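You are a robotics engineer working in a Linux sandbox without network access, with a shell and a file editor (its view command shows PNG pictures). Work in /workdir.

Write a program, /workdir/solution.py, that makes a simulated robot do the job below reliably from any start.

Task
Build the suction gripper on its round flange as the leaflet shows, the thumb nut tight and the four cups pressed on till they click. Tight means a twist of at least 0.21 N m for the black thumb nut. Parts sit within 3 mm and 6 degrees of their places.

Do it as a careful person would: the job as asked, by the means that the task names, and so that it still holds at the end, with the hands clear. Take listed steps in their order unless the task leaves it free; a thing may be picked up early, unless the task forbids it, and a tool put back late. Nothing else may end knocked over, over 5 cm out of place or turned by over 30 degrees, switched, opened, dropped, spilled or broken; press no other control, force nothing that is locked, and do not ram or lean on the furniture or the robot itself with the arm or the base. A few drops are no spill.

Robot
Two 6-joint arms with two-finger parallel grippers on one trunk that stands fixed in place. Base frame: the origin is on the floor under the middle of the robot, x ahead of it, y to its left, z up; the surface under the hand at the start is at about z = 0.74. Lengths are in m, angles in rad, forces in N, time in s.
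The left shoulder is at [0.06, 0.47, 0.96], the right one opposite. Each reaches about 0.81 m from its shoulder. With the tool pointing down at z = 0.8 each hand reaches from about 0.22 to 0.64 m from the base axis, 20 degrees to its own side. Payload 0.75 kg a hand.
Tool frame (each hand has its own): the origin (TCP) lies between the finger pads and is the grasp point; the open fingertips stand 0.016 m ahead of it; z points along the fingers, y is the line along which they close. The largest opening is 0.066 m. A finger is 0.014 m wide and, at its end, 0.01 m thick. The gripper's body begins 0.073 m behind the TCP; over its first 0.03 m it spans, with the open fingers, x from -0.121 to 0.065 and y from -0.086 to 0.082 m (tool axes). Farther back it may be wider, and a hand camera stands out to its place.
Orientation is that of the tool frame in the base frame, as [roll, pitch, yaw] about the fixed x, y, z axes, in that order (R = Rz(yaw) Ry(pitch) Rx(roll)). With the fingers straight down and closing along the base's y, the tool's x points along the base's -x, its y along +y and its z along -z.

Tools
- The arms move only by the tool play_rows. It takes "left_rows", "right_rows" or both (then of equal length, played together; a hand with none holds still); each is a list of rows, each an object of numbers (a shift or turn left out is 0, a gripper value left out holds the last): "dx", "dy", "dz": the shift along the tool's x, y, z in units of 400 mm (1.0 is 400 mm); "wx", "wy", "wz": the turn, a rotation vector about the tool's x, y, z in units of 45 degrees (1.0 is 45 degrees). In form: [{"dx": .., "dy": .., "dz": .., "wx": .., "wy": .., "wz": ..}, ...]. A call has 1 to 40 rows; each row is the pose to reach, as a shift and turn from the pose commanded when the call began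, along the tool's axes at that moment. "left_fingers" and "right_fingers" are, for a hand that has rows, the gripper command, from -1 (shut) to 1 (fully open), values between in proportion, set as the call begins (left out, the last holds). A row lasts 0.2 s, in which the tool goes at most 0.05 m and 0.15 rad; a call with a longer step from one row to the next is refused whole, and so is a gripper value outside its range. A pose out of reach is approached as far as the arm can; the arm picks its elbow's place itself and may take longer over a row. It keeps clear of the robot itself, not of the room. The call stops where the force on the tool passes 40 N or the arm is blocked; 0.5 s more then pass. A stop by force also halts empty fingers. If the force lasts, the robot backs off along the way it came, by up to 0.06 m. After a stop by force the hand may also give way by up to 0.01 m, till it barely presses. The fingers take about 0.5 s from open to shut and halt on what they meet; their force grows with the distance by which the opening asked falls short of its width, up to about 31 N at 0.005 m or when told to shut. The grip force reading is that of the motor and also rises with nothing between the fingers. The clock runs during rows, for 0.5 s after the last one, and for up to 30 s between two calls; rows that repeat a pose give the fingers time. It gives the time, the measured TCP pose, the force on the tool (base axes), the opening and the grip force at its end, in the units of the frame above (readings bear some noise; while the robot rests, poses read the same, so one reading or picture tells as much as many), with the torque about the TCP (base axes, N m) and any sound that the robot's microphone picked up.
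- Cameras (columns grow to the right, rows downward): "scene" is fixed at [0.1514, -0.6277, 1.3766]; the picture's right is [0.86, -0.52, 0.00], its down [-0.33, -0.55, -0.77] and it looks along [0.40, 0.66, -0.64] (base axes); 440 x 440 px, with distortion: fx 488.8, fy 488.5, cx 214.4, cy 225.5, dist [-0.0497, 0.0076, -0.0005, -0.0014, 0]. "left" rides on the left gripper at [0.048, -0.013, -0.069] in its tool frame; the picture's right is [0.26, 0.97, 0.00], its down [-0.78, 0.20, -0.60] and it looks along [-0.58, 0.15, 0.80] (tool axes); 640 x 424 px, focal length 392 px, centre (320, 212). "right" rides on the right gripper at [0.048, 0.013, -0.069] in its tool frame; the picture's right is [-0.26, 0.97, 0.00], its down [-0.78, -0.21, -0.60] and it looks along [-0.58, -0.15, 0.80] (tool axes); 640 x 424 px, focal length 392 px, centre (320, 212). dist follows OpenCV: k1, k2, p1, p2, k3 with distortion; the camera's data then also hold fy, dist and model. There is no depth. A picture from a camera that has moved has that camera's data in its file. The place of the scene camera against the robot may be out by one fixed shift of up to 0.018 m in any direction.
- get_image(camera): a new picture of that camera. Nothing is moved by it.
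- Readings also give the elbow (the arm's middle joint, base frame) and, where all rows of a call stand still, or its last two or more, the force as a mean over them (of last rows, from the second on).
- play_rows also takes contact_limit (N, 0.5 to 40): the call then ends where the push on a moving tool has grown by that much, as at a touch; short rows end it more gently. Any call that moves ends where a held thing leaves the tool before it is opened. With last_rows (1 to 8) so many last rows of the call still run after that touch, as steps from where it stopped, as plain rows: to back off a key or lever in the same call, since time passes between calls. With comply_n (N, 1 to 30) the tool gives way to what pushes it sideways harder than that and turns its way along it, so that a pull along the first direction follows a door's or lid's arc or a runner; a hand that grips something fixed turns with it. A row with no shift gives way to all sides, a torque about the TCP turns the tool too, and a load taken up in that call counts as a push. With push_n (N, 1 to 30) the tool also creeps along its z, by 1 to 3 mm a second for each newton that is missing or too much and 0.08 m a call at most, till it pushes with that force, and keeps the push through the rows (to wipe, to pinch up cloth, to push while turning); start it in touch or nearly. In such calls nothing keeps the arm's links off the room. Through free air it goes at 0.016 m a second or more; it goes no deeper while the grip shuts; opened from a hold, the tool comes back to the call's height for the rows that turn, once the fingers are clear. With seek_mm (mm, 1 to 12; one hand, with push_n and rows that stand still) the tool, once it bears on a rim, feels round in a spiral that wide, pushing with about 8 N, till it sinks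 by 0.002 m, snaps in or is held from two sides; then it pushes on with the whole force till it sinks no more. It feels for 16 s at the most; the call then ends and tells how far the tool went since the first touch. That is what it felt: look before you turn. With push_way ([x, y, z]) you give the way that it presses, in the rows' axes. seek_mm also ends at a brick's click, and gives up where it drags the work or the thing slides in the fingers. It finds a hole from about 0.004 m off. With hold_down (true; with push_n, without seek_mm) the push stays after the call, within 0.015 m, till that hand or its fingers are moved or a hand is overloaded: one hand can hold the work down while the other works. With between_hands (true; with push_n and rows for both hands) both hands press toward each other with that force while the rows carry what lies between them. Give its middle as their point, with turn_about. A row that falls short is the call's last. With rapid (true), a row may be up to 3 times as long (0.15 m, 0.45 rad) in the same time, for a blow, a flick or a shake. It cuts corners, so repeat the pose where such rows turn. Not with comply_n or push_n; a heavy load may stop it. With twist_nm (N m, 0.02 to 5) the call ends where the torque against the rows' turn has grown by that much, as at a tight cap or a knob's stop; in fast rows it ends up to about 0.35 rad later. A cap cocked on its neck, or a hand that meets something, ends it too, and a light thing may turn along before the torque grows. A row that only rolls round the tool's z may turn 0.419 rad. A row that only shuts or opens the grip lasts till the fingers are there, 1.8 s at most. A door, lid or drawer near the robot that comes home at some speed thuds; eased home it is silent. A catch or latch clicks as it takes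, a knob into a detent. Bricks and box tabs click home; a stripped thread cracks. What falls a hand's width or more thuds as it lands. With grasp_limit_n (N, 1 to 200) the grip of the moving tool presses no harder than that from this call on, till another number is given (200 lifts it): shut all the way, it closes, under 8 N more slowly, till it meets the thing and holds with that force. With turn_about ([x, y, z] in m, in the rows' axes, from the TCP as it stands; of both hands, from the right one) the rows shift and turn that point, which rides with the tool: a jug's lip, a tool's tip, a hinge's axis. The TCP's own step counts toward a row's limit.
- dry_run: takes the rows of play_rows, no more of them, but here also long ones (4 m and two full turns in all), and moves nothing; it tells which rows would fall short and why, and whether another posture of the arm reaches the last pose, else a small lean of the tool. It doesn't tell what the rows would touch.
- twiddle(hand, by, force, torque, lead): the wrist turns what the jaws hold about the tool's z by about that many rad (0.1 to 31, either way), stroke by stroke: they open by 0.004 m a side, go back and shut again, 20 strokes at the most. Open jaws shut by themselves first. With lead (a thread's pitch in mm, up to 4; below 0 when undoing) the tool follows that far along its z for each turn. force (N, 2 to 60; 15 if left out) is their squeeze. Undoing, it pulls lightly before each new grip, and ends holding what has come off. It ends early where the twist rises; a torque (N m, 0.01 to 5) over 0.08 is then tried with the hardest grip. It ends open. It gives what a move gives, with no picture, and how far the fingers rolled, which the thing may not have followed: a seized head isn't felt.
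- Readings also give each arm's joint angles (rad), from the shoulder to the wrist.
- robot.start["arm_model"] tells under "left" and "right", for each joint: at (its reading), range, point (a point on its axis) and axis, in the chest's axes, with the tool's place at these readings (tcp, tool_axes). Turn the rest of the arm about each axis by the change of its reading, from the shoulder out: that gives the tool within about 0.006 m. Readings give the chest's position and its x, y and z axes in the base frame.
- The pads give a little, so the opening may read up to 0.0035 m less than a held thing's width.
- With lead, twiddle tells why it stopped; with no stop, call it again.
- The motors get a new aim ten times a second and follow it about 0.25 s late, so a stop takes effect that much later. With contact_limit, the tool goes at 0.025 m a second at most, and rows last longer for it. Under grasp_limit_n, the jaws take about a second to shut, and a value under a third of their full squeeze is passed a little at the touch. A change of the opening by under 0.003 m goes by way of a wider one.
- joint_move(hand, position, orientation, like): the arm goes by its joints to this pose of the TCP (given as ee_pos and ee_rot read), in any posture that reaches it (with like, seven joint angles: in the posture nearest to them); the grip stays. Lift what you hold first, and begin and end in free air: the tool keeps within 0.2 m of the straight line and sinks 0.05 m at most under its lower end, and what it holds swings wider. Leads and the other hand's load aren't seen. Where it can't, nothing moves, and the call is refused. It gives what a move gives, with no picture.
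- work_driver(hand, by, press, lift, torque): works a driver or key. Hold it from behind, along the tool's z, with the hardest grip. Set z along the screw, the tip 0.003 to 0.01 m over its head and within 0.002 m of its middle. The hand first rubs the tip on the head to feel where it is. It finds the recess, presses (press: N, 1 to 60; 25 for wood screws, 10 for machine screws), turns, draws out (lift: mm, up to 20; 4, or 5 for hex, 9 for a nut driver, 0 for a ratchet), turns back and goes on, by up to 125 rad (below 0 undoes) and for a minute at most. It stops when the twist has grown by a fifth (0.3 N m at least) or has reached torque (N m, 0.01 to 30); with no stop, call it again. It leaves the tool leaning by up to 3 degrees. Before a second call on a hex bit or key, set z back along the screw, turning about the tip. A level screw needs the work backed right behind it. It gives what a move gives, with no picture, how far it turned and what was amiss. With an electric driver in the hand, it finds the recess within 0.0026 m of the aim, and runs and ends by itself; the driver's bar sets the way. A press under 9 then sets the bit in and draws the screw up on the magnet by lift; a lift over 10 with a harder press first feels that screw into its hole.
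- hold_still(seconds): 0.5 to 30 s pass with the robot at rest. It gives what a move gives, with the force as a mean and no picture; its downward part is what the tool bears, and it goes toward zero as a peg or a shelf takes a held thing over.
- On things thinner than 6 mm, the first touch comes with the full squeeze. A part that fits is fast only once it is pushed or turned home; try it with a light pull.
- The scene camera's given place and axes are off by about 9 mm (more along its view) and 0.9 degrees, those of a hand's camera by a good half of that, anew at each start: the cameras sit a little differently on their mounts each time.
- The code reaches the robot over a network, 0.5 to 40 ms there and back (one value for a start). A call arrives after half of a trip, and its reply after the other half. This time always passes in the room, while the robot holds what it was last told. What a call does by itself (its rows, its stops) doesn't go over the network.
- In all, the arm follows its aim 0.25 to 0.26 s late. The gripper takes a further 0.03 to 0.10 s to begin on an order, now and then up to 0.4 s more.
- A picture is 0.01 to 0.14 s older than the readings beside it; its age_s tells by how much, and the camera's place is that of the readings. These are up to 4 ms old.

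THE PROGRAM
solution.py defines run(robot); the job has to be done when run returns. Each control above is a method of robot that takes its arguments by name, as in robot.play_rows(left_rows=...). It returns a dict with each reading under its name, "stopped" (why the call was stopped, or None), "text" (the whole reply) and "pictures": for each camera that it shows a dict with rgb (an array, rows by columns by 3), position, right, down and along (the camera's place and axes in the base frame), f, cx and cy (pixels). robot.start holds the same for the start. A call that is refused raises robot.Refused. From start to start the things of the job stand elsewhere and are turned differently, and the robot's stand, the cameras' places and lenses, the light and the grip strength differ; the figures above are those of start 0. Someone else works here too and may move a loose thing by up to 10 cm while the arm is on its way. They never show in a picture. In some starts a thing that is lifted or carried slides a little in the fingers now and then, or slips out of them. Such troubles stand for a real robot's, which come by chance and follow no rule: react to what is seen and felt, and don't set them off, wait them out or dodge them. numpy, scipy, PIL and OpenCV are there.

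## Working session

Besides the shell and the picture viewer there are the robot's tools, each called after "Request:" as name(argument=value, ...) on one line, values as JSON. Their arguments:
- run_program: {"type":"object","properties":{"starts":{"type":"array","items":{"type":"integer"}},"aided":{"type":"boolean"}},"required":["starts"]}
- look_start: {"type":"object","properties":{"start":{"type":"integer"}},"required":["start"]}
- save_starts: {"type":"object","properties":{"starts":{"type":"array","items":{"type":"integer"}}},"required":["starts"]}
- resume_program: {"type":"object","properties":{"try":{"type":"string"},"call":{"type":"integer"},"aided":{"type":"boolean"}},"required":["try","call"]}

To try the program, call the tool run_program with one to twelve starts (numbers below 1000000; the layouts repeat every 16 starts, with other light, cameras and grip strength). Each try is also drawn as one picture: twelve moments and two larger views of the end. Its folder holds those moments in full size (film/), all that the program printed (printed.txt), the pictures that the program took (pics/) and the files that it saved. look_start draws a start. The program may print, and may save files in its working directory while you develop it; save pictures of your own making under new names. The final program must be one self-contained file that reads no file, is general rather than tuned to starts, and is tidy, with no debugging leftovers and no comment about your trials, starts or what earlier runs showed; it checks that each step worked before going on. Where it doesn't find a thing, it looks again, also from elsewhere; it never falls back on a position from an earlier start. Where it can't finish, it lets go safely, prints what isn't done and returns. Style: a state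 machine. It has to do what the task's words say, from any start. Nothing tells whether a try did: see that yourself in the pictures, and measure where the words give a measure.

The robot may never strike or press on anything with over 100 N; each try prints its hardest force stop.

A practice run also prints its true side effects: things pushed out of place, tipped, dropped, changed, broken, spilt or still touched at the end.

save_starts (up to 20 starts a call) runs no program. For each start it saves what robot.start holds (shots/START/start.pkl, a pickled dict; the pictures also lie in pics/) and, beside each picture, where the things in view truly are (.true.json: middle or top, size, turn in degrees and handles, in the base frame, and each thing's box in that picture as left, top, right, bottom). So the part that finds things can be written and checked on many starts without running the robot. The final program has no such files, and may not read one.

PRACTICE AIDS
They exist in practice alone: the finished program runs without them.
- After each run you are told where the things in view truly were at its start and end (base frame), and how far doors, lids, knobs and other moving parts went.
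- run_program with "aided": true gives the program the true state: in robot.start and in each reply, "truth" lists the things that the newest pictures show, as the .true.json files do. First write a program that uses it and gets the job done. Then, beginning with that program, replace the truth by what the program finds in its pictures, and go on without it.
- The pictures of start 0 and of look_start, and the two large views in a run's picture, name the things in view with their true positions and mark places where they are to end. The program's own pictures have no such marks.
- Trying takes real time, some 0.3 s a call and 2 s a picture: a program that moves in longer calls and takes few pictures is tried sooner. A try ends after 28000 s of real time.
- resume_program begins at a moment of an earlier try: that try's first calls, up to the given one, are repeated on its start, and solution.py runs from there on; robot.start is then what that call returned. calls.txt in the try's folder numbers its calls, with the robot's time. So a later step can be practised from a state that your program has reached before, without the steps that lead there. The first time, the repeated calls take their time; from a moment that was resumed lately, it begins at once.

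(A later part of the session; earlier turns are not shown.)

```bash
cd /workdir; ls; wc -l src/* dev/*; cat solution.py
```

```text
dev
pics
runs
shots
show.py
solution.py
src
start0
    140 src/a_math.py
    151 src/b_shapes.py
    154 src/c_view.py
    122 src/f_arm.py
      0 dev/G.pkl
      0 dev/__pycache__
     90 dev/ba.py
     69 dev/ba2.py
   2848 dev/ba_004_start0.pkl
   2802 dev/ba_004_start2.pkl
   3022 dev/ba_004_start4.pkl
     25 dev/core.py
     26 dev/cov.py
     11 dev/crop.py
     16 dev/f1.py
     33 dev/f2.py
     92 dev/geo.py
    212 dev/k2.pkl
     32 dev/k2.py
      4 dev/k3.pkl
     28 dev/k3.py
     33 dev/kfit.py
     26 dev/kin0.py
      3 dev/o0.txt
      3 dev/o2.txt
      3 dev/o4.txt
     15 dev/sheet.py
     12 dev/t1.py
     16 dev/t2.py
     65 dev/xlib.py
  10053 total
import sys; sys.path.insert(0,'/workdir/dev')
from core import *
SURVEY=[(270,320,940,-15,30),(280,360,920,-20,-45),(380,230,960,5,-95),(470,310,900,-20,30),(420,120,920,-20,30),(500,40,930,25,105),(270,30,930,-15,-15)]
def run(robot):
    arms={h:Arm(robot,h) for h in('left','right')}; out=[]; f=open('log.txt','w')
    def snap(a,pic=None):
        pic=pic or robot.get_image(camera=a.side)['pictures'][a.side]
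        out.append((pic,a.side,a.joints,a.opening))
    for h,a in arms.items(): snap(a,robot.start['pictures'][h])
    for h,s in(('left',1),('right',-1)): arms[h].move(arms[h].facing((300,s*400,1000)))
    for h,s in(('left',1),('right',-1)):
        a=arms[h]
        for i,(x,y,z,l,r) in enumerate(SURVEY):
            if not a.move(a.facing((x,s*y,z),deg(l),deg(s*r)),rest=2): print(h,i,a.reply['stopped'],a.reply['text'][-300:])
            snap(a)
        a.move(a.facing((300,s*400,1000)),rest=2,opening=33); snap(a)
        a.move(a.facing((300,s*400,1000)),opening=66)
    pickle.dump((out,robot.start),open('views.pkl','wb'))
    a=arms['left']; rng=np.random.default_rng(0)
    for name,amps in(('fast12',np.linspace(2.2,.5,12)*(-1)**np.arange(12)),('fast12b',np.linspace(3.5,.8,12)*(-1)**np.arange(12)),('slow8',np.repeat(np.linspace(2,.5,8)*(-1)**np.arange(8),2))):
        for k in range(4):
            T=a.facing((340+rng.uniform(-20,20),40+rng.uniform(-20,20),880+rng.uniform(-20,20)),0,rng.uniform(-1,1)); q=a.joints_for(T)
            a.move(T,rest=1); e=[gap(T,a.tool)[:3]]; lag=a.aim-a.joints
            a.play([q+FRICTION*k for k in amps]+[q]); e.append(gap(T,a.tool)[:3]); lag2=a.aim-a.joints
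            q2=a.aim+q-a.joints
            a.play([q2+FRICTION*k for k in amps]+[q2]); e.append(gap(T,a.tool)[:3])
            print(name,np.array(e).ravel().round(1),(lag*1000).round(0),(lag2*1000).round(0),file=f)
    f.close()wc: dev/__pycache__: Is a directory
```

```bash
cd /workdir; cat src/a_math.py src/f_arm.py
```

```text
"""Builds the suction gripper: pins, gasket, frame, washer, thumb nut, four cups.

Lengths are in mm and angles in rad; poses are 4x4 matrices in the base frame.
The hand cameras find the parts by fitting their edges. The same fits calibrate
the arms, whose readings are off by several degrees. A state machine (Job) then
mounts one part after the other and checks each by sight and by feel.
"""
import math
from dataclasses import dataclass, field

import cv2
import numpy as np

# ---------------------------------------------------------------- poses

UP = np.array([0.0, 0.0, 1.0])
DOWN = np.diag([-1.0, 1.0, -1.0])   # fingers straight down, camera towards -x
deg = math.radians
norm = np.linalg.norm


def rot_x(a):
    c, s = math.cos(a), math.sin(a)
    return np.array([[1, 0, 0], [0, c, -s], [0, s, c]])


def rot_y(a):
    c, s = math.cos(a), math.sin(a)
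    return np.array([[c, 0, s], [0, 1, 0], [-s, 0, c]])


def rot_z(a):
    c, s = math.cos(a), math.sin(a)
    return np.array([[c, -s, 0], [s, c, 0], [0, 0, 1]])


def rot(vector):
    return cv2.Rodrigues(np.asarray(vector, float))[0]


def rotvec(R):
    v = np.array([R[2, 1] - R[1, 2], R[0, 2] - R[2, 0], R[1, 0] - R[0, 1]]) / 2
    angle = math.atan2(norm(v), (np.trace(R) - 1) / 2)
    if angle > 3:
        return cv2.Rodrigues(np.ascontiguousarray(R))[0].ravel()
    return v / np.sinc(angle / math.pi)


def pose(R=None, p=(0, 0, 0)):
    T = np.eye(4)
    if R is not None:
        T[:3, :3] = R
    T[:3, 3] = p
    return T


def inv(T):
    return pose(T[:3, :3].T, -T[:3, :3].T @ T[:3, 3])


def apply(T, points):
    return np.asarray(points) @ T[:3, :3].T + T[:3, 3]


def shifted(T, by):
    return pose(T[:3, :3], T[:3, 3] + by)


def nudged(T, twist):
    """T shifted by twist[:3] and turned by twist[3:] about its origin, in the outer axes."""
    return pose(rot(twist[3:]) @ T[:3, :3], T[:3, 3] + twist[:3])


def gap(A, B):
    """The twist that nudges A to B."""
    return np.r_[B[:3, 3] - A[:3, 3], rotvec(B[:3, :3] @ A[:3, :3].T)]


def unit(v):
    return v / (norm(v, axis=-1, keepdims=True) + 1e-12)


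def wrap(a, period=2 * math.pi):
    return (a + period / 2) % period - period / 2


def heading(v):
    return math.atan2(v[1], v[0])


def lean_of(T):
    """The angle between the z of T and the vertical."""
    return math.acos(np.clip(T[2, 2], -1, 1))


def turn_onto(a, b):
    """The least rotation that takes the unit vector a to b."""
    axis = np.cross(a, b)
    if norm(axis) < 1e-9:
        return np.eye(3) if a @ b > 0 else rot(unit(np.cross(a, [0.6, 0.8, 0.0])) * math.pi)
    return rot(unit(axis) * math.atan2(norm(axis), a @ b))


# ---------------------------------------------------------------- kinematics

SHOULDER = {"left": np.array([60.0, 470.0, 960.0]), "right": np.array([60.0, -470.0, 960.0])}
UPPER_ARM = np.array([59.6, 0.0, 300.0])
FOREARM = 300.0
WRIST_TO_TCP = 199.8
JOINT_LOW = np.array([-3.05, -1.81, 0.035, -3.05, -1.83, -3.05])
JOINT_HIGH = np.array([3.05, 1.22, 3.10, 3.05, 2.19, 3.05])


def forward(side, q):
    """The TCP pose for the six joint angles."""
    R = rot_z(q[0]) @ rot_y(q[1])
    p = SHOULDER[side] + R @ UPPER_ARM
    R = R @ rot_y(q[2])
    p = p + R[:, 2] * FOREARM
    R = R @ rot_z(q[3]) @ rot_y(q[4]) @ rot_z(q[5])
    return pose(R, p + R[:, 2] * WRIST_TO_TCP)


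def inverse(side, T):
    """Joint angles with the elbow up and the wrist bent down; a far pose gives a straight arm."""
    w = T[:3, 3] - WRIST_TO_TCP * T[:3, 2] - SHOULDER[side]
    upper, crank = norm(UPPER_ARM), math.atan2(UPPER_ARM[0], UPPER_ARM[2])
    bend = math.acos(np.clip((w @ w - upper ** 2 - FOREARM ** 2) / (2 * upper * FOREARM), -1, 1))
    waist = heading(w)
    shoulder = (math.atan2(math.hypot(w[0], w[1]), w[2]) - crank
                - math.atan2(FOREARM * math.sin(bend), upper + FOREARM * math.cos(bend)))
    M = (rot_z(waist) @ rot_y(shoulder + bend + crank)).T @ T[:3, :3]
    return np.array([waist, shoulder, bend + crank, math.atan2(M[1, 2], M[0, 2]),
                     math.acos(np.clip(M[2, 2], -1, 1)), math.atan2(M[2, 1], -M[2, 0])])


def read_pose(reply, side):
    roll, pitch, yaw = reply[side + "_ee_rot"]
    return pose(rot_z(yaw) @ rot_y(pitch) @ rot_x(roll), np.array(reply[side + "_ee_pos"]) * 1000)


# ---------------------------------------------------------------- arms

# Spread of an arm's errors: base shift, base tilt, joint zeros, camera shift, camera turn.
ERROR_SPREAD = np.r_[6, 5, 2, np.radians([0.35, 0.35, 1.2, 0.15, 0.15, 3.5, 2.5, 1.5]),
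                     7, 5, 7, np.radians([0.6, 0.6, 0.7])]
FRICTION = np.array([0.005, 0.010, -0.014, 0.012, 0.010, 0.010])   # lag of each joint, signed for a calm dither
WIDEST = 66.0


class Arm:
    """One arm, moved in true coordinates by way of its calibration."""

    def __init__(self, robot, side):
        self.robot, self.side = robot, side
        self.reply = robot.start
        self.errors = np.zeros(len(ERROR_SPREAD))
        self.aim = self.joints      # the joint angles last commanded, as far as they are known
        picture = robot.start["pictures"][side]
        u, _, v = np.linalg.svd(np.c_[picture["right"], picture["down"], picture["along"]])
        self.given_mount = inv(read_pose(robot.start, side)) @ pose(u @ v, np.array(picture["position"]) * 1000)

    # calibration

    def base(self, errors):
        R, shoulder = rot(np.r_[errors[3:5], 0]), SHOULDER[self.side]
        return pose(R, shoulder + errors[:3] - R @ shoulder)

    def tool_at(self, joints, errors=None):
        errors = self.errors if errors is None else errors
        return self.base(errors) @ forward(self.side, joints + errors[5:11])

    def mount(self, errors=None):
        return nudged(self.given_mount, (self.errors if errors is None else errors)[11:])

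    def joints_for(self, T):
        return inverse(self.side, inv(self.base(self.errors)) @ T) - self.errors[5:11]

    def slack(self, T):
        """How far the pose keeps the joints from their limits and the arm from being straight."""
        q = self.joints_for(T)
        return min((q - JOINT_LOW).min(), (JOINT_HIGH - q).min(), q[2] - 0.3, q[4] - 0.15)

    def facing(self, p, lean=0.0, roll=0.0):
        """The pose at p that leans away from the shoulder; at roll 0 the camera is on the shoulder's side."""
        return pose(rot_z(heading(np.asarray(p) - SHOULDER[self.side])) @ rot_y(-lean) @ rot_z(roll) @ DOWN, p)

    # readings

    @property
    def joints(self):
        return inverse(self.side, read_pose(self.reply, self.side))

    @property
    def tool(self):
        return self.tool_at(self.joints)

    @property
    def opening(self):
        return self.reply[self.side + "_gripper_width"] * 1000

    @property
    def force(self):
        return np.array(self.reply[self.side + "_ft_force"])

    @property
    def torque(self):
        return np.array(self.reply[self.side + "_wrist_torque"])

    # motion

    def play(self, path, opening=None, **options):
        """Plays joint aims as rows. Returns False if a touch or a limit ended them early."""
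        options = dict(options)
        if opening is not None:
            options[self.side + "_fingers"] = float(np.clip(2 * opening / WIDEST - 1, -1, 1))
        while len(path):
            start, rows = inv(forward(self.side, self.aim)), []
            for q in path[:40]:
                step = start @ forward(self.side, q)
                turn = rotvec(step[:3, :3])
                if rows and norm(turn) > 2.7:
                    break
                rows.append(dict(zip(("dx", "dy", "dz", "wx", "wy", "wz"),
                                     np.r_[step[:3, 3] / 400, turn / deg(45)].tolist())))
            self.reply = self.robot.play_rows(**{self.side + "_rows": rows}, **options)
            if self.reply["stopped"] or "out of reach" in self.reply["text"]:
                self.aim = self.joints
                return False
            self.aim, path = np.array(path[len(rows) - 1]), path[len(rows):]
        return True

    def straight(self, start, end, pace=40.0):
        """Joint aims that take the TCP along a straight line, at most pace mm a row."""
        A, B = self.tool_at(start), self.tool_at(end)
        swing = rotvec(turn_onto(A[:3, 2], B[:3, 2]))
        turn = norm(swing) + abs(end[5] - start[5]) + abs(end[0] - start[0]) + abs(end[3] - start[3])
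        count = math.ceil(max(norm(B[:3, 3] - A[:3, 3]) / pace, turn / 0.13, 1))
        path = []
        for u in np.arange(1, count + 1) / count:
            q = self.joints_for(pose(rot(swing * u) @ A[:3, :3], A[:3, 3] + (B[:3, 3] - A[:3, 3]) * u))
            path.append(np.r_[q[:5], start[5] + (end[5] - start[5]) * u])
        return path

    def move(self, *poses, pace=40.0, rest=0, **options):
        path = [self.aim]
        for T in poses:
            path += self.straight(path[-1], self.joints_for(T), pace)
        return self.play(path[1:] + [path[-1]] * rest, **options)

    def look(self):
        return self.view(self.robot.get_image(camera=self.side)["pictures"][self.side])

    def view(self, picture):
        view = View(picture, self.side, self.joints, self.opening)
        self.place(view)
        return view

    def place(self, view):
        view.tool = self.tool_at(view.joints)
        view.camera = view.tool @ self.mount()
```

```bash
cd /workdir; cat src/b_shapes.py src/c_view.py dev/core.py
```

```text
# ---------------------------------------------------------------- shapes


def ring(x, y, z, r, spacing=2.0):
    """Points and tangents of a level circle."""
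    n = max(14, int(2 * math.pi * r / spacing))
    a = (np.arange(n) + 0.5) * 2 * math.pi / n
    return np.c_[x + r * np.cos(a), y + r * np.sin(a), z + 0 * a, -np.sin(a), np.cos(a), 0 * a]


def line(a, b, spacing=2.5):
    """Points and tangents of a straight edge."""
    a, b = np.array(a, float), np.array(b, float)
    n = max(2, int(norm(b - a) / spacing))
    u = (np.arange(n)[:, None] + 0.5) / n
    return np.c_[a + (b - a) * u, np.tile(unit(b - a), (n, 1))]


def outline(x0, x1, y0, y1, z, spacing=2.5):
    c = [(x0, y0, z), (x1, y0, z), (x1, y1, z), (x0, y1, z)]
    return np.vstack([line(c[i - 1], c[i], spacing) for i in range(4)])


def uprights(x0, x1, y0, y1, z0, z1):
    return np.vstack([line((x, y, z0), (x, y, z1)) for x in (x0, x1) for y in (y0, y1)])


class Shape:
    """A solid of boxes (x0, x1, y0, y1, z0, z1) and cones (x, y, r0, r1, z0, z1), and its edges."""

    def __init__(self, edges, boxes=(), cones=(), period=0.0):
        self.edges = np.vstack(edges)
        self.boxes = np.array(boxes, float).reshape(-1, 6)
        self.cones = np.array(cones, float).reshape(-1, 6)
        self.period = period    # the turn after which it looks the same; 0 if it is round
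        skins = [np.vstack([outline(*b[:4], z, 5)[:, :3] for z in b[4:]]) for b in self.boxes]
        skins += [np.vstack([ring(x, y, z0, r0)[:, :3], ring(x, y, z1, r1)[:, :3]])
                  for x, y, r0, r1, z0, z1 in self.cones]
        self.skins = skins
        self.skin = np.vstack(skins)
        self.height = self.skin[:, 2].max()
        self.radius = norm(self.skin[:, :2], axis=1).max()
        self.middle = np.array([0, 0, self.height / 2])

    def contours(self, eye):
        """The fixed edges and the silhouette lines of the cones, as seen from the eye."""
        found = [self.edges]
        for x, y, r0, r1, z0, z1 in self.cones:
            e = eye - (x, y, z0)
            cosine = (r0 + (r1 - r0) * e[2] / (z1 - z0)) / math.hypot(e[0], e[1] + 1e-9)
            if abs(cosine) < 1 and z1 - z0 > 4.5:
                for a in heading(e) + np.array([-1, 1]) * math.acos(cosine):
                    c, s = math.cos(a), math.sin(a)
                    found.append(line((x + r0 * c, y + r0 * s, z0), (x + r1 * c, y + r1 * s, z1), 1.5))
        return np.vstack(found)

    def hides(self, points, eye, skin=0.06):
        """Which points this solid hides from the eye."""
        d = eye - points
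        d[np.abs(d) < 1e-9] = 1e-9
        hidden = np.zeros(len(points), bool)
        for b in self.boxes:
            t0, t1 = (b[::2] + skin - points) / d, (b[1::2] - skin - points) / d
            near, far = np.minimum(t0, t1).max(1), np.maximum(t0, t1).min(1)
            hidden |= np.maximum(near, 0) < np.minimum(far, 1)
        for x, y, r0, r1, z0, z1 in self.cones:
            t0, t1 = (z0 + skin - points[:, 2]) / d[:, 2], (z1 - skin - points[:, 2]) / d[:, 2]
            near, far = np.maximum(np.minimum(t0, t1), 0), np.minimum(np.maximum(t0, t1), 1)
            slope = (r1 - r0) / (z1 - z0)
            p, r, dr = points[:, :2] - (x, y), r0 - skin + slope * (points[:, 2] - z0), slope * d[:, 2]
            a = (d[:, :2] ** 2).sum(1) - dr ** 2
            b = (p * d[:, :2]).sum(1) - r * dr
            c = (p ** 2).sum(1) - r ** 2
            for t in (near, far, np.clip(-b / (a + 1e-9), near, far)):
                hidden |= (near < far) & (a * t * t + 2 * b * t + c < 0)
        return hidden

    def distance(self, points):
        """Roughly how far the points are from the solid."""
        best = np.full(len(points), np.inf)
        for b in self.boxes:
            best = np.minimum(best, norm(np.maximum(np.maximum(b[::2] - points, points - b[1::2]), 0), axis=1))
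        for x, y, r0, r1, z0, z1 in self.cones:
            z = np.clip(points[:, 2], z0, z1)
            out = np.hypot(points[:, 0] - x, points[:, 1] - y) - r0 - (r1 - r0) * (z - z0) / (z1 - z0)
            best = np.minimum(best, np.hypot(np.maximum(out, 0), points[:, 2] - z))
        return best


HOLE_X = 27.0       # the pins stand this far to either side of the stud
BLOCK_TOP = 42.0
STUD_TOP = 74.0
BARBS = [(x, y) for x in (-55.0, 55.0) for y in (-34.0, 34.0)]
BARB_TOP = 36.0
BOARD_PEGS = [(x, 30.0) for x in (-75.0, -25.0, 25.0, 75.0)]

SHAPES = {
    "flange": Shape(
        [ring(0, 0, 9.6, 51.7, 3.5), outline(-38, 38, -19.9, 19.9, BLOCK_TOP), uprights(-38, 38, -19.9, 19.9, 12, 40)]
        + [ring(x, 0, BLOCK_TOP, 4.2, 1.3) for x in (-HOLE_X, HOLE_X)]
        + [ring(x, y, 11.2, 4.85) for x in (-20, 20) for y in (-36, 36)],
        boxes=[(-38, 38, -19.9, 19.9, 9.6, BLOCK_TOP)],
        cones=[(0, 0, 51.7, 51.7, 0, 9.6), (0, 0, 3.7, 3.7, BLOCK_TOP, STUD_TOP)], period=math.pi),
    "pin": Shape([ring(0, 0, 29.3, 3.9, 1.2), ring(0, 0, 0.5, 3.9)], cones=[(0, 0, 3.9, 3.9, 0.5, 29.3)]),
    "gasket": Shape(
        [outline(-37.8, 37.8, -16.8, 16.8, 3.9)] + [ring(x, 0, 3.9, 4.75, 1.5) for x in (-HOLE_X, 0, HOLE_X)],
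        boxes=[(-37.8, 37.8, -16.8, 16.8, 0, 3.9)], period=math.pi),
    "frame": Shape(
        [line((-45, y, 11.3), (45, y, 11.3)) for y in (-15.9, 15.9)]
        + [line((s * 64.8, -45.7, 11.3), (s * 64.8, 45.7, 11.3)) for s in (-1, 1)]
        + [line((s * 45, t * 16, 11.3), (s * 45, t * 45.7, 11.3)) for s in (-1, 1) for t in (-1, 1)]
        + [line((s * 45, t * 45.7, 11.3), (s * 64.8, t * 45.7, 11.3)) for s in (-1, 1) for t in (-1, 1)]
        + [ring(x, 0, 11.3, 4.5, 1.3) for x in (-HOLE_X, 0, HOLE_X)]
        + [ring(x, y, 35.3, 3.4) for x, y in BARBS],
        boxes=[(-45, 45, -15.9, 15.9, 0, 11.3), (-64.8, -45, -45.7, 45.7, 0, 11.3), (45, 64.8, -45.7, 45.7, 0, 11.3)],
        cones=[c for x, y in BARBS for c in ((x, y, 6.05, 6.05, 17, 24.9), (x, y, 3.4, 3.4, 24.9, 35.3),
                                             (x, y, 7.5, 7.5, 12.6, 17))], period=math.pi),
    "washer": Shape([ring(0, 0, 4, 12, 1.5), ring(0, 0, 4, 4.1, 1.2)], cones=[(0, 0, 12, 12, 0, 4)]),
    "nut": Shape([ring(0, 0, 15, 15.7), ring(0, 0, 0, 15.7), ring(0, 0, 15, 4, 1.2), ring(0, 0, 0, 4, 1.2)],
                 cones=[(0, 0, 15.7, 15.7, 0, 15)]),
    "cup": Shape([ring(0, 0, 27.4, 16.6), ring(0, 0, 15.5, 14.2), ring(0, 0, 0, 8.35)],
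                 cones=[(0, 0, 8.35, 8.35, 0, 12.5), (0, 0, 8.35, 14.2, 12.5, 15.5),
                        (0, 0, 14.2, 7.7, 15.5, 19.3), (0, 0, 7.7, 16.6, 19.3, 27.4)]),
    "board": Shape(
        [outline(-100, 100, -60, 60, 8, 4), outline(-90, -0.2, -45, -21, 17.8, 4), outline(46, 57.7, -52, -15, 17.8, 4)]
        + [ring(x, -33, 17.8, 4.5) for x in (-70, -25)],
        boxes=[(-100, 100, -60, 60, 0, 8), (-90, -0.2, -45, -21, 8, 17.8), (46, 57.7, -52, -15, 8, 17.8)],
        cones=[(x, y, 3.5, 3.5, 8, 17.8) for x, y in BOARD_PEGS], period=2 * math.pi),
    "rest": Shape([outline(-21.9, 21.9, -19.8, 19.8, 13.8), uprights(-21.9, 21.9, -19.8, 19.8, 0, 13.8)],
                  boxes=[(-21.9, 21.9, -19.8, 19.8, 0, 13.8)], period=math.pi),
}


@dataclass(eq=False)
class Thing:
    kind: str
    pose: np.ndarray
    mounted: bool = False

    @property
    def shape(self):
        return SHAPES[self.kind]

    @property
    def middle(self):
        return apply(self.pose, self.shape.middle)

    def distance(self, points):
        return self.shape.distance(apply(inv(self.pose), points))


# ---------------------------------------------------------------- pictures and edge fitting


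@dataclass
class Match:
    """Model points, the picture edges found for them, and those edges' normals."""
    points: np.ndarray
    found: np.ndarray
    normals: np.ndarray
    tried: int


class View:
    """One picture of a hand camera, with the joint readings at which it was taken."""

    def __init__(self, picture, side, joints, opening):
        self.side, self.joints, self.opening = side, joints, opening
        self.rgb = np.ascontiguousarray(picture["rgb"])
        self.f = picture["f"]
        self.centre = np.array([picture["cx"], picture["cy"]]) - 0.5
        self.size = np.array(self.rgb.shape[1::-1])
        self.camera = np.eye(4)
        self.tool = np.eye(4)
        self.blind = np.zeros(self.rgb.shape[:2], bool)
        self.smooth = cv2.GaussianBlur(np.sqrt(self.rgb.astype(np.float32) + 8) * 22, (0, 0), 0.7)
        self._flow = {}

    @property
    def eye(self):
        return self.camera[:3, 3]

    def pixels(self, local):
        return self.centre + self.f * local[..., :2] / np.maximum(local[..., 2:], 1.0)

    def project(self, points):
        return self.pixels(apply(inv(self.camera), points))

    def rays(self, uv):
        uv = np.asarray(uv, float)
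        return np.concatenate([(uv - self.centre) / self.f, np.ones_like(uv[..., :1])], -1) @ self.camera[:3, :3].T

    def on_level(self, uv, z):
        """Where the rays through the pixels meet the level z."""
        d = self.rays(uv)
        return self.eye + d * (z - self.eye[2]) / np.minimum(d[..., 2:], -1e-3)

    def at(self, image, uv):
        ij = np.clip(np.rint(uv), 0, self.size - 1).astype(int)
        return image[ij[..., 1], ij[..., 0]]

    def shows(self, uv, margin=3):
        """Which pixels are in the picture and not behind a finger."""
        return ((uv > margin) & (uv < self.size - 1 - margin)).all(-1) & ~self.at(self.blind, uv)

    def flow(self, blur):
        """Edge directions as complex numbers of twice the angle; their size is 1 on clear edges."""
        if blur not in self._flow:
            gx = cv2.Sobel(self.smooth, cv2.CV_32F, 1, 0) / 8
            gy = cv2.Sobel(self.smooth, cv2.CV_32F, 0, 1) / 8
            xx, xy, yy = (cv2.GaussianBlur(a.sum(2), (0, 0), blur) for a in (gx * gx, gx * gy, gy * gy))
            self._flow[blur] = ((xx - yy + 2j * xy) / (xx + yy + 16 / blur) * ~self.blind).astype(np.complex64)
        return self._flow[blur]

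    def trace(self, edges, T):
        """Pixels and picture normals of edge points that are given in the frame T."""
        local = inv(self.camera) @ T
        uv = self.pixels(apply(local, edges[:, :3]))
        along = unit(self.pixels(apply(local, edges[:, :3] + 0.1 * edges[:, 3:])) - uv)
        return uv, np.c_[-along[:, 1], along[:, 0]]

    def facing(self, thing, others=()):
        """The edge points of the thing that neither it nor the others hide."""
        eye = apply(inv(thing.pose), self.eye)
        edges = thing.shape.contours(eye)
        edges = edges[~thing.shape.hides(edges[:, :3], eye)]
        for other in others:
            if other is not thing and self.may_overlap(thing, other):
                into = inv(other.pose)
                edges = edges[~other.shape.hides(apply(into @ thing.pose, edges[:, :3]), apply(into, self.eye))]
        return edges[apply(inv(self.camera) @ thing.pose, edges[:, :3])[:, 2] > 30]

    def may_overlap(self, a, b):
        rays = [t.middle - self.eye for t in (a, b)]
        spread = sum(math.hypot(t.shape.radius, t.shape.height / 2) / norm(r) for t, r in zip((a, b), rays))
        return norm(unit(rays[0]) - unit(rays[1])) < spread * 1.1

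    def match(self, edges, T, reach):
        """Looks across each edge, up to reach pixels, for the nearest clear step in colour."""
        uv, normals = self.trace(edges, T)
        seen = self.shows(uv)
        edges, uv, normals = edges[seen], uv[seen], normals[seen]
        if not len(uv):
            return Match(edges[:, :3], uv, normals, 0)
        steps = np.arange(-reach - 1, reach + 1.01, 0.5)
        grid = (uv[:, None] + normals[:, None] * steps[:, None]).astype(np.float32)
        along = (normals[:, None, ::-1] * (-1, 1)).astype(np.float32)
        profile = sum(cv2.remap(self.smooth, grid + k * along, None, cv2.INTER_LINEAR,
                                borderMode=cv2.BORDER_REPLICATE) for k in (-1, 0, 1)) / 3
        slope, steps = norm(profile[:, 2:] - profile[:, :-2], axis=2), steps[1:-1]
        peak = slope[:, 1:-1] * ((slope[:, 1:-1] >= slope[:, 2:]) & (slope[:, 1:-1] >= slope[:, :-2]))
        best = (np.minimum(peak, 25 + 0.1 * peak) * np.exp(-1.4 * (steps[1:-1] / reach) ** 2)).argmax(1)
        k = np.arange(len(best))
        a, b, c = slope[k, best], slope[k, best + 1], slope[k, best + 2]
        offset = steps[best + 1] + 0.5 * np.clip(0.5 * (a - c) / (a - 2 * b + c - 1e-9), -0.5, 0.5)
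        found = uv + normals * offset[:, None]
        good = (peak[k, best] > 4.5) & self.shows(found)
        return Match(edges[good, :3], found[good], normals[good], len(uv))

    def misfit(self, match, T):
        """The pixel errors of a match, and their derivatives by a nudge of T."""
        arms = match.points @ T[:3, :3].T
        local = apply(inv(self.camera), arms + T[:3, 3])
        errors = ((self.pixels(local) - match.found) * match.normals).sum(1)
        depth = local[:, 2:]
        slope = self.f / depth * np.c_[match.normals, -(match.normals * local[:, :2]).sum(1, keepdims=True) / depth]
        slope = slope @ self.camera[:3, :3].T
        return errors, np.c_[slope, np.cross(arms, slope)]

    def equations(self, match, T, scale):
        """Robust normal equations of a match for a nudge of T."""
        errors, J = self.misfit(match, T)
        weights = 1 / (1 + (errors / scale) ** 2) / (1 + scale ** 2)
        return J.T @ (J * weights[:, None]), J.T @ (weights * errors)

    def best_shift(self, edges, T, reach):
        """The score and the pixel shift at which the edges best line up with the picture."""
        uv, normals = self.trace(edges, T)
        near = (np.abs(uv - self.centre) < self.size / 2 + reach / 2).all(1)
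        if near.sum() < 8:
            return 0.0, np.zeros(2)
        every = 1 + near.sum() // 250
        uv, normals = uv[near][::every], normals[near][::every]
        stride = 1 if reach <= 12 else 2
        steps = np.arange(-reach, reach + 1, stride)
        pad = 2 * reach + 2
        flow = np.pad(self.flow(float(stride)), pad)
        ij = np.rint(uv).astype(int) + pad
        turn = ((normals[:, 0] - 1j * normals[:, 1]) ** 2).astype(np.complex64)
        scores = np.einsum("k,kij->ij", turn, flow[ij[:, 1, None, None] + steps[:, None],
                                                   ij[:, 0, None, None] + steps]).real
        scores *= 1 - 0.08 * (steps[:, None] ** 2 + steps ** 2) / reach ** 2
        i, j = np.unravel_index(scores.argmax(), scores.shape)
        return float(scores[i, j]) * every, np.array([steps[j], steps[i]], float)

    def support(self, edges, T):
        """How well the picture bears the edges out (up to 1), and the share of them in view."""
        uv, normals = self.trace(edges, T)
        seen = self.shows(uv)
        if seen.sum() < 8:
            return 0.0, 0.0
        turn = (normals[seen, 0] - 1j * normals[seen, 1]) ** 2
        return float((self.at(self.flow(0.7), uv[seen]) * turn).real.mean()), float(seen.mean())

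import glob,pickle,os
for _f in sorted(glob.glob('/workdir/src/[a-y]_*.py')): exec(compile(open(_f).read(),_f,'exec'),globals())
np.set_printoptions(precision=3,suppress=True,linewidth=170)
def kind_of(n):
    for k,w in(('flange','gripper flange'),('frame','cup frame'),('gasket','gasket'),('board','parts board'),('cup','suction cup'),('washer','thick washer'),('nut','thumb nut'),('pin','dowel'),('rest','rest block')):
        if w in n: return k
def true_things(tr):
    return [Thing(kind_of(t['name']),pose(rot_z(deg(t['yaw'])),[t['centre'][0]*1000,t['centre'][1]*1000,t['foot_top_z'][0]*1000])) for t in tr if kind_of(t['name'])]
def dots(im,uv,col=(255,0,255),sc=1,r=12):
    for u,v in uv:
        if abs(u)<3000 and abs(v)<3000: cv2.circle(im,(int(((u+.5)*sc-.5)*16),int(((v+.5)*sc-.5)*16)),r,col,-1,cv2.LINE_AA,4)
def tile(ims,cols=3,sc=1,out='/workdir/pics/a.png'):
    ims=list(ims)
    while len(ims)%cols: ims.append(0*ims[0])
    cv2.imwrite(out,cv2.resize(np.vstack([np.hstack(ims[i:i+cols]) for i in range(0,len(ims),cols)])[...,::-1],None,fx=sc,fy=sc,interpolation=cv2.INTER_AREA))
def old_views(run):
    L=pickle.load(open(f'/workdir/runs/{run}/log.pkl','rb')); out=[]
    for tag,r,x in L:
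        if tag.startswith('pic') and 'scene' not in tag:
            h=tag[4:]; out.append(View(r['pictures'][h],h,inverse(h,read_pose(x,h)),x[h+'_gripper_width']*1000)); out[-1].read=x
    return L,out
def camnom(h):
    s=1 if h=='left' else -1
    u,_,v=np.linalg.svd(np.array([[.2562*s,.9666,0],[-.7755,.2055*s,-.597],[-.577,.153*s,.802]]).T)
    return pose(u@v,[47.9,-12.9*s,-69.2])
```

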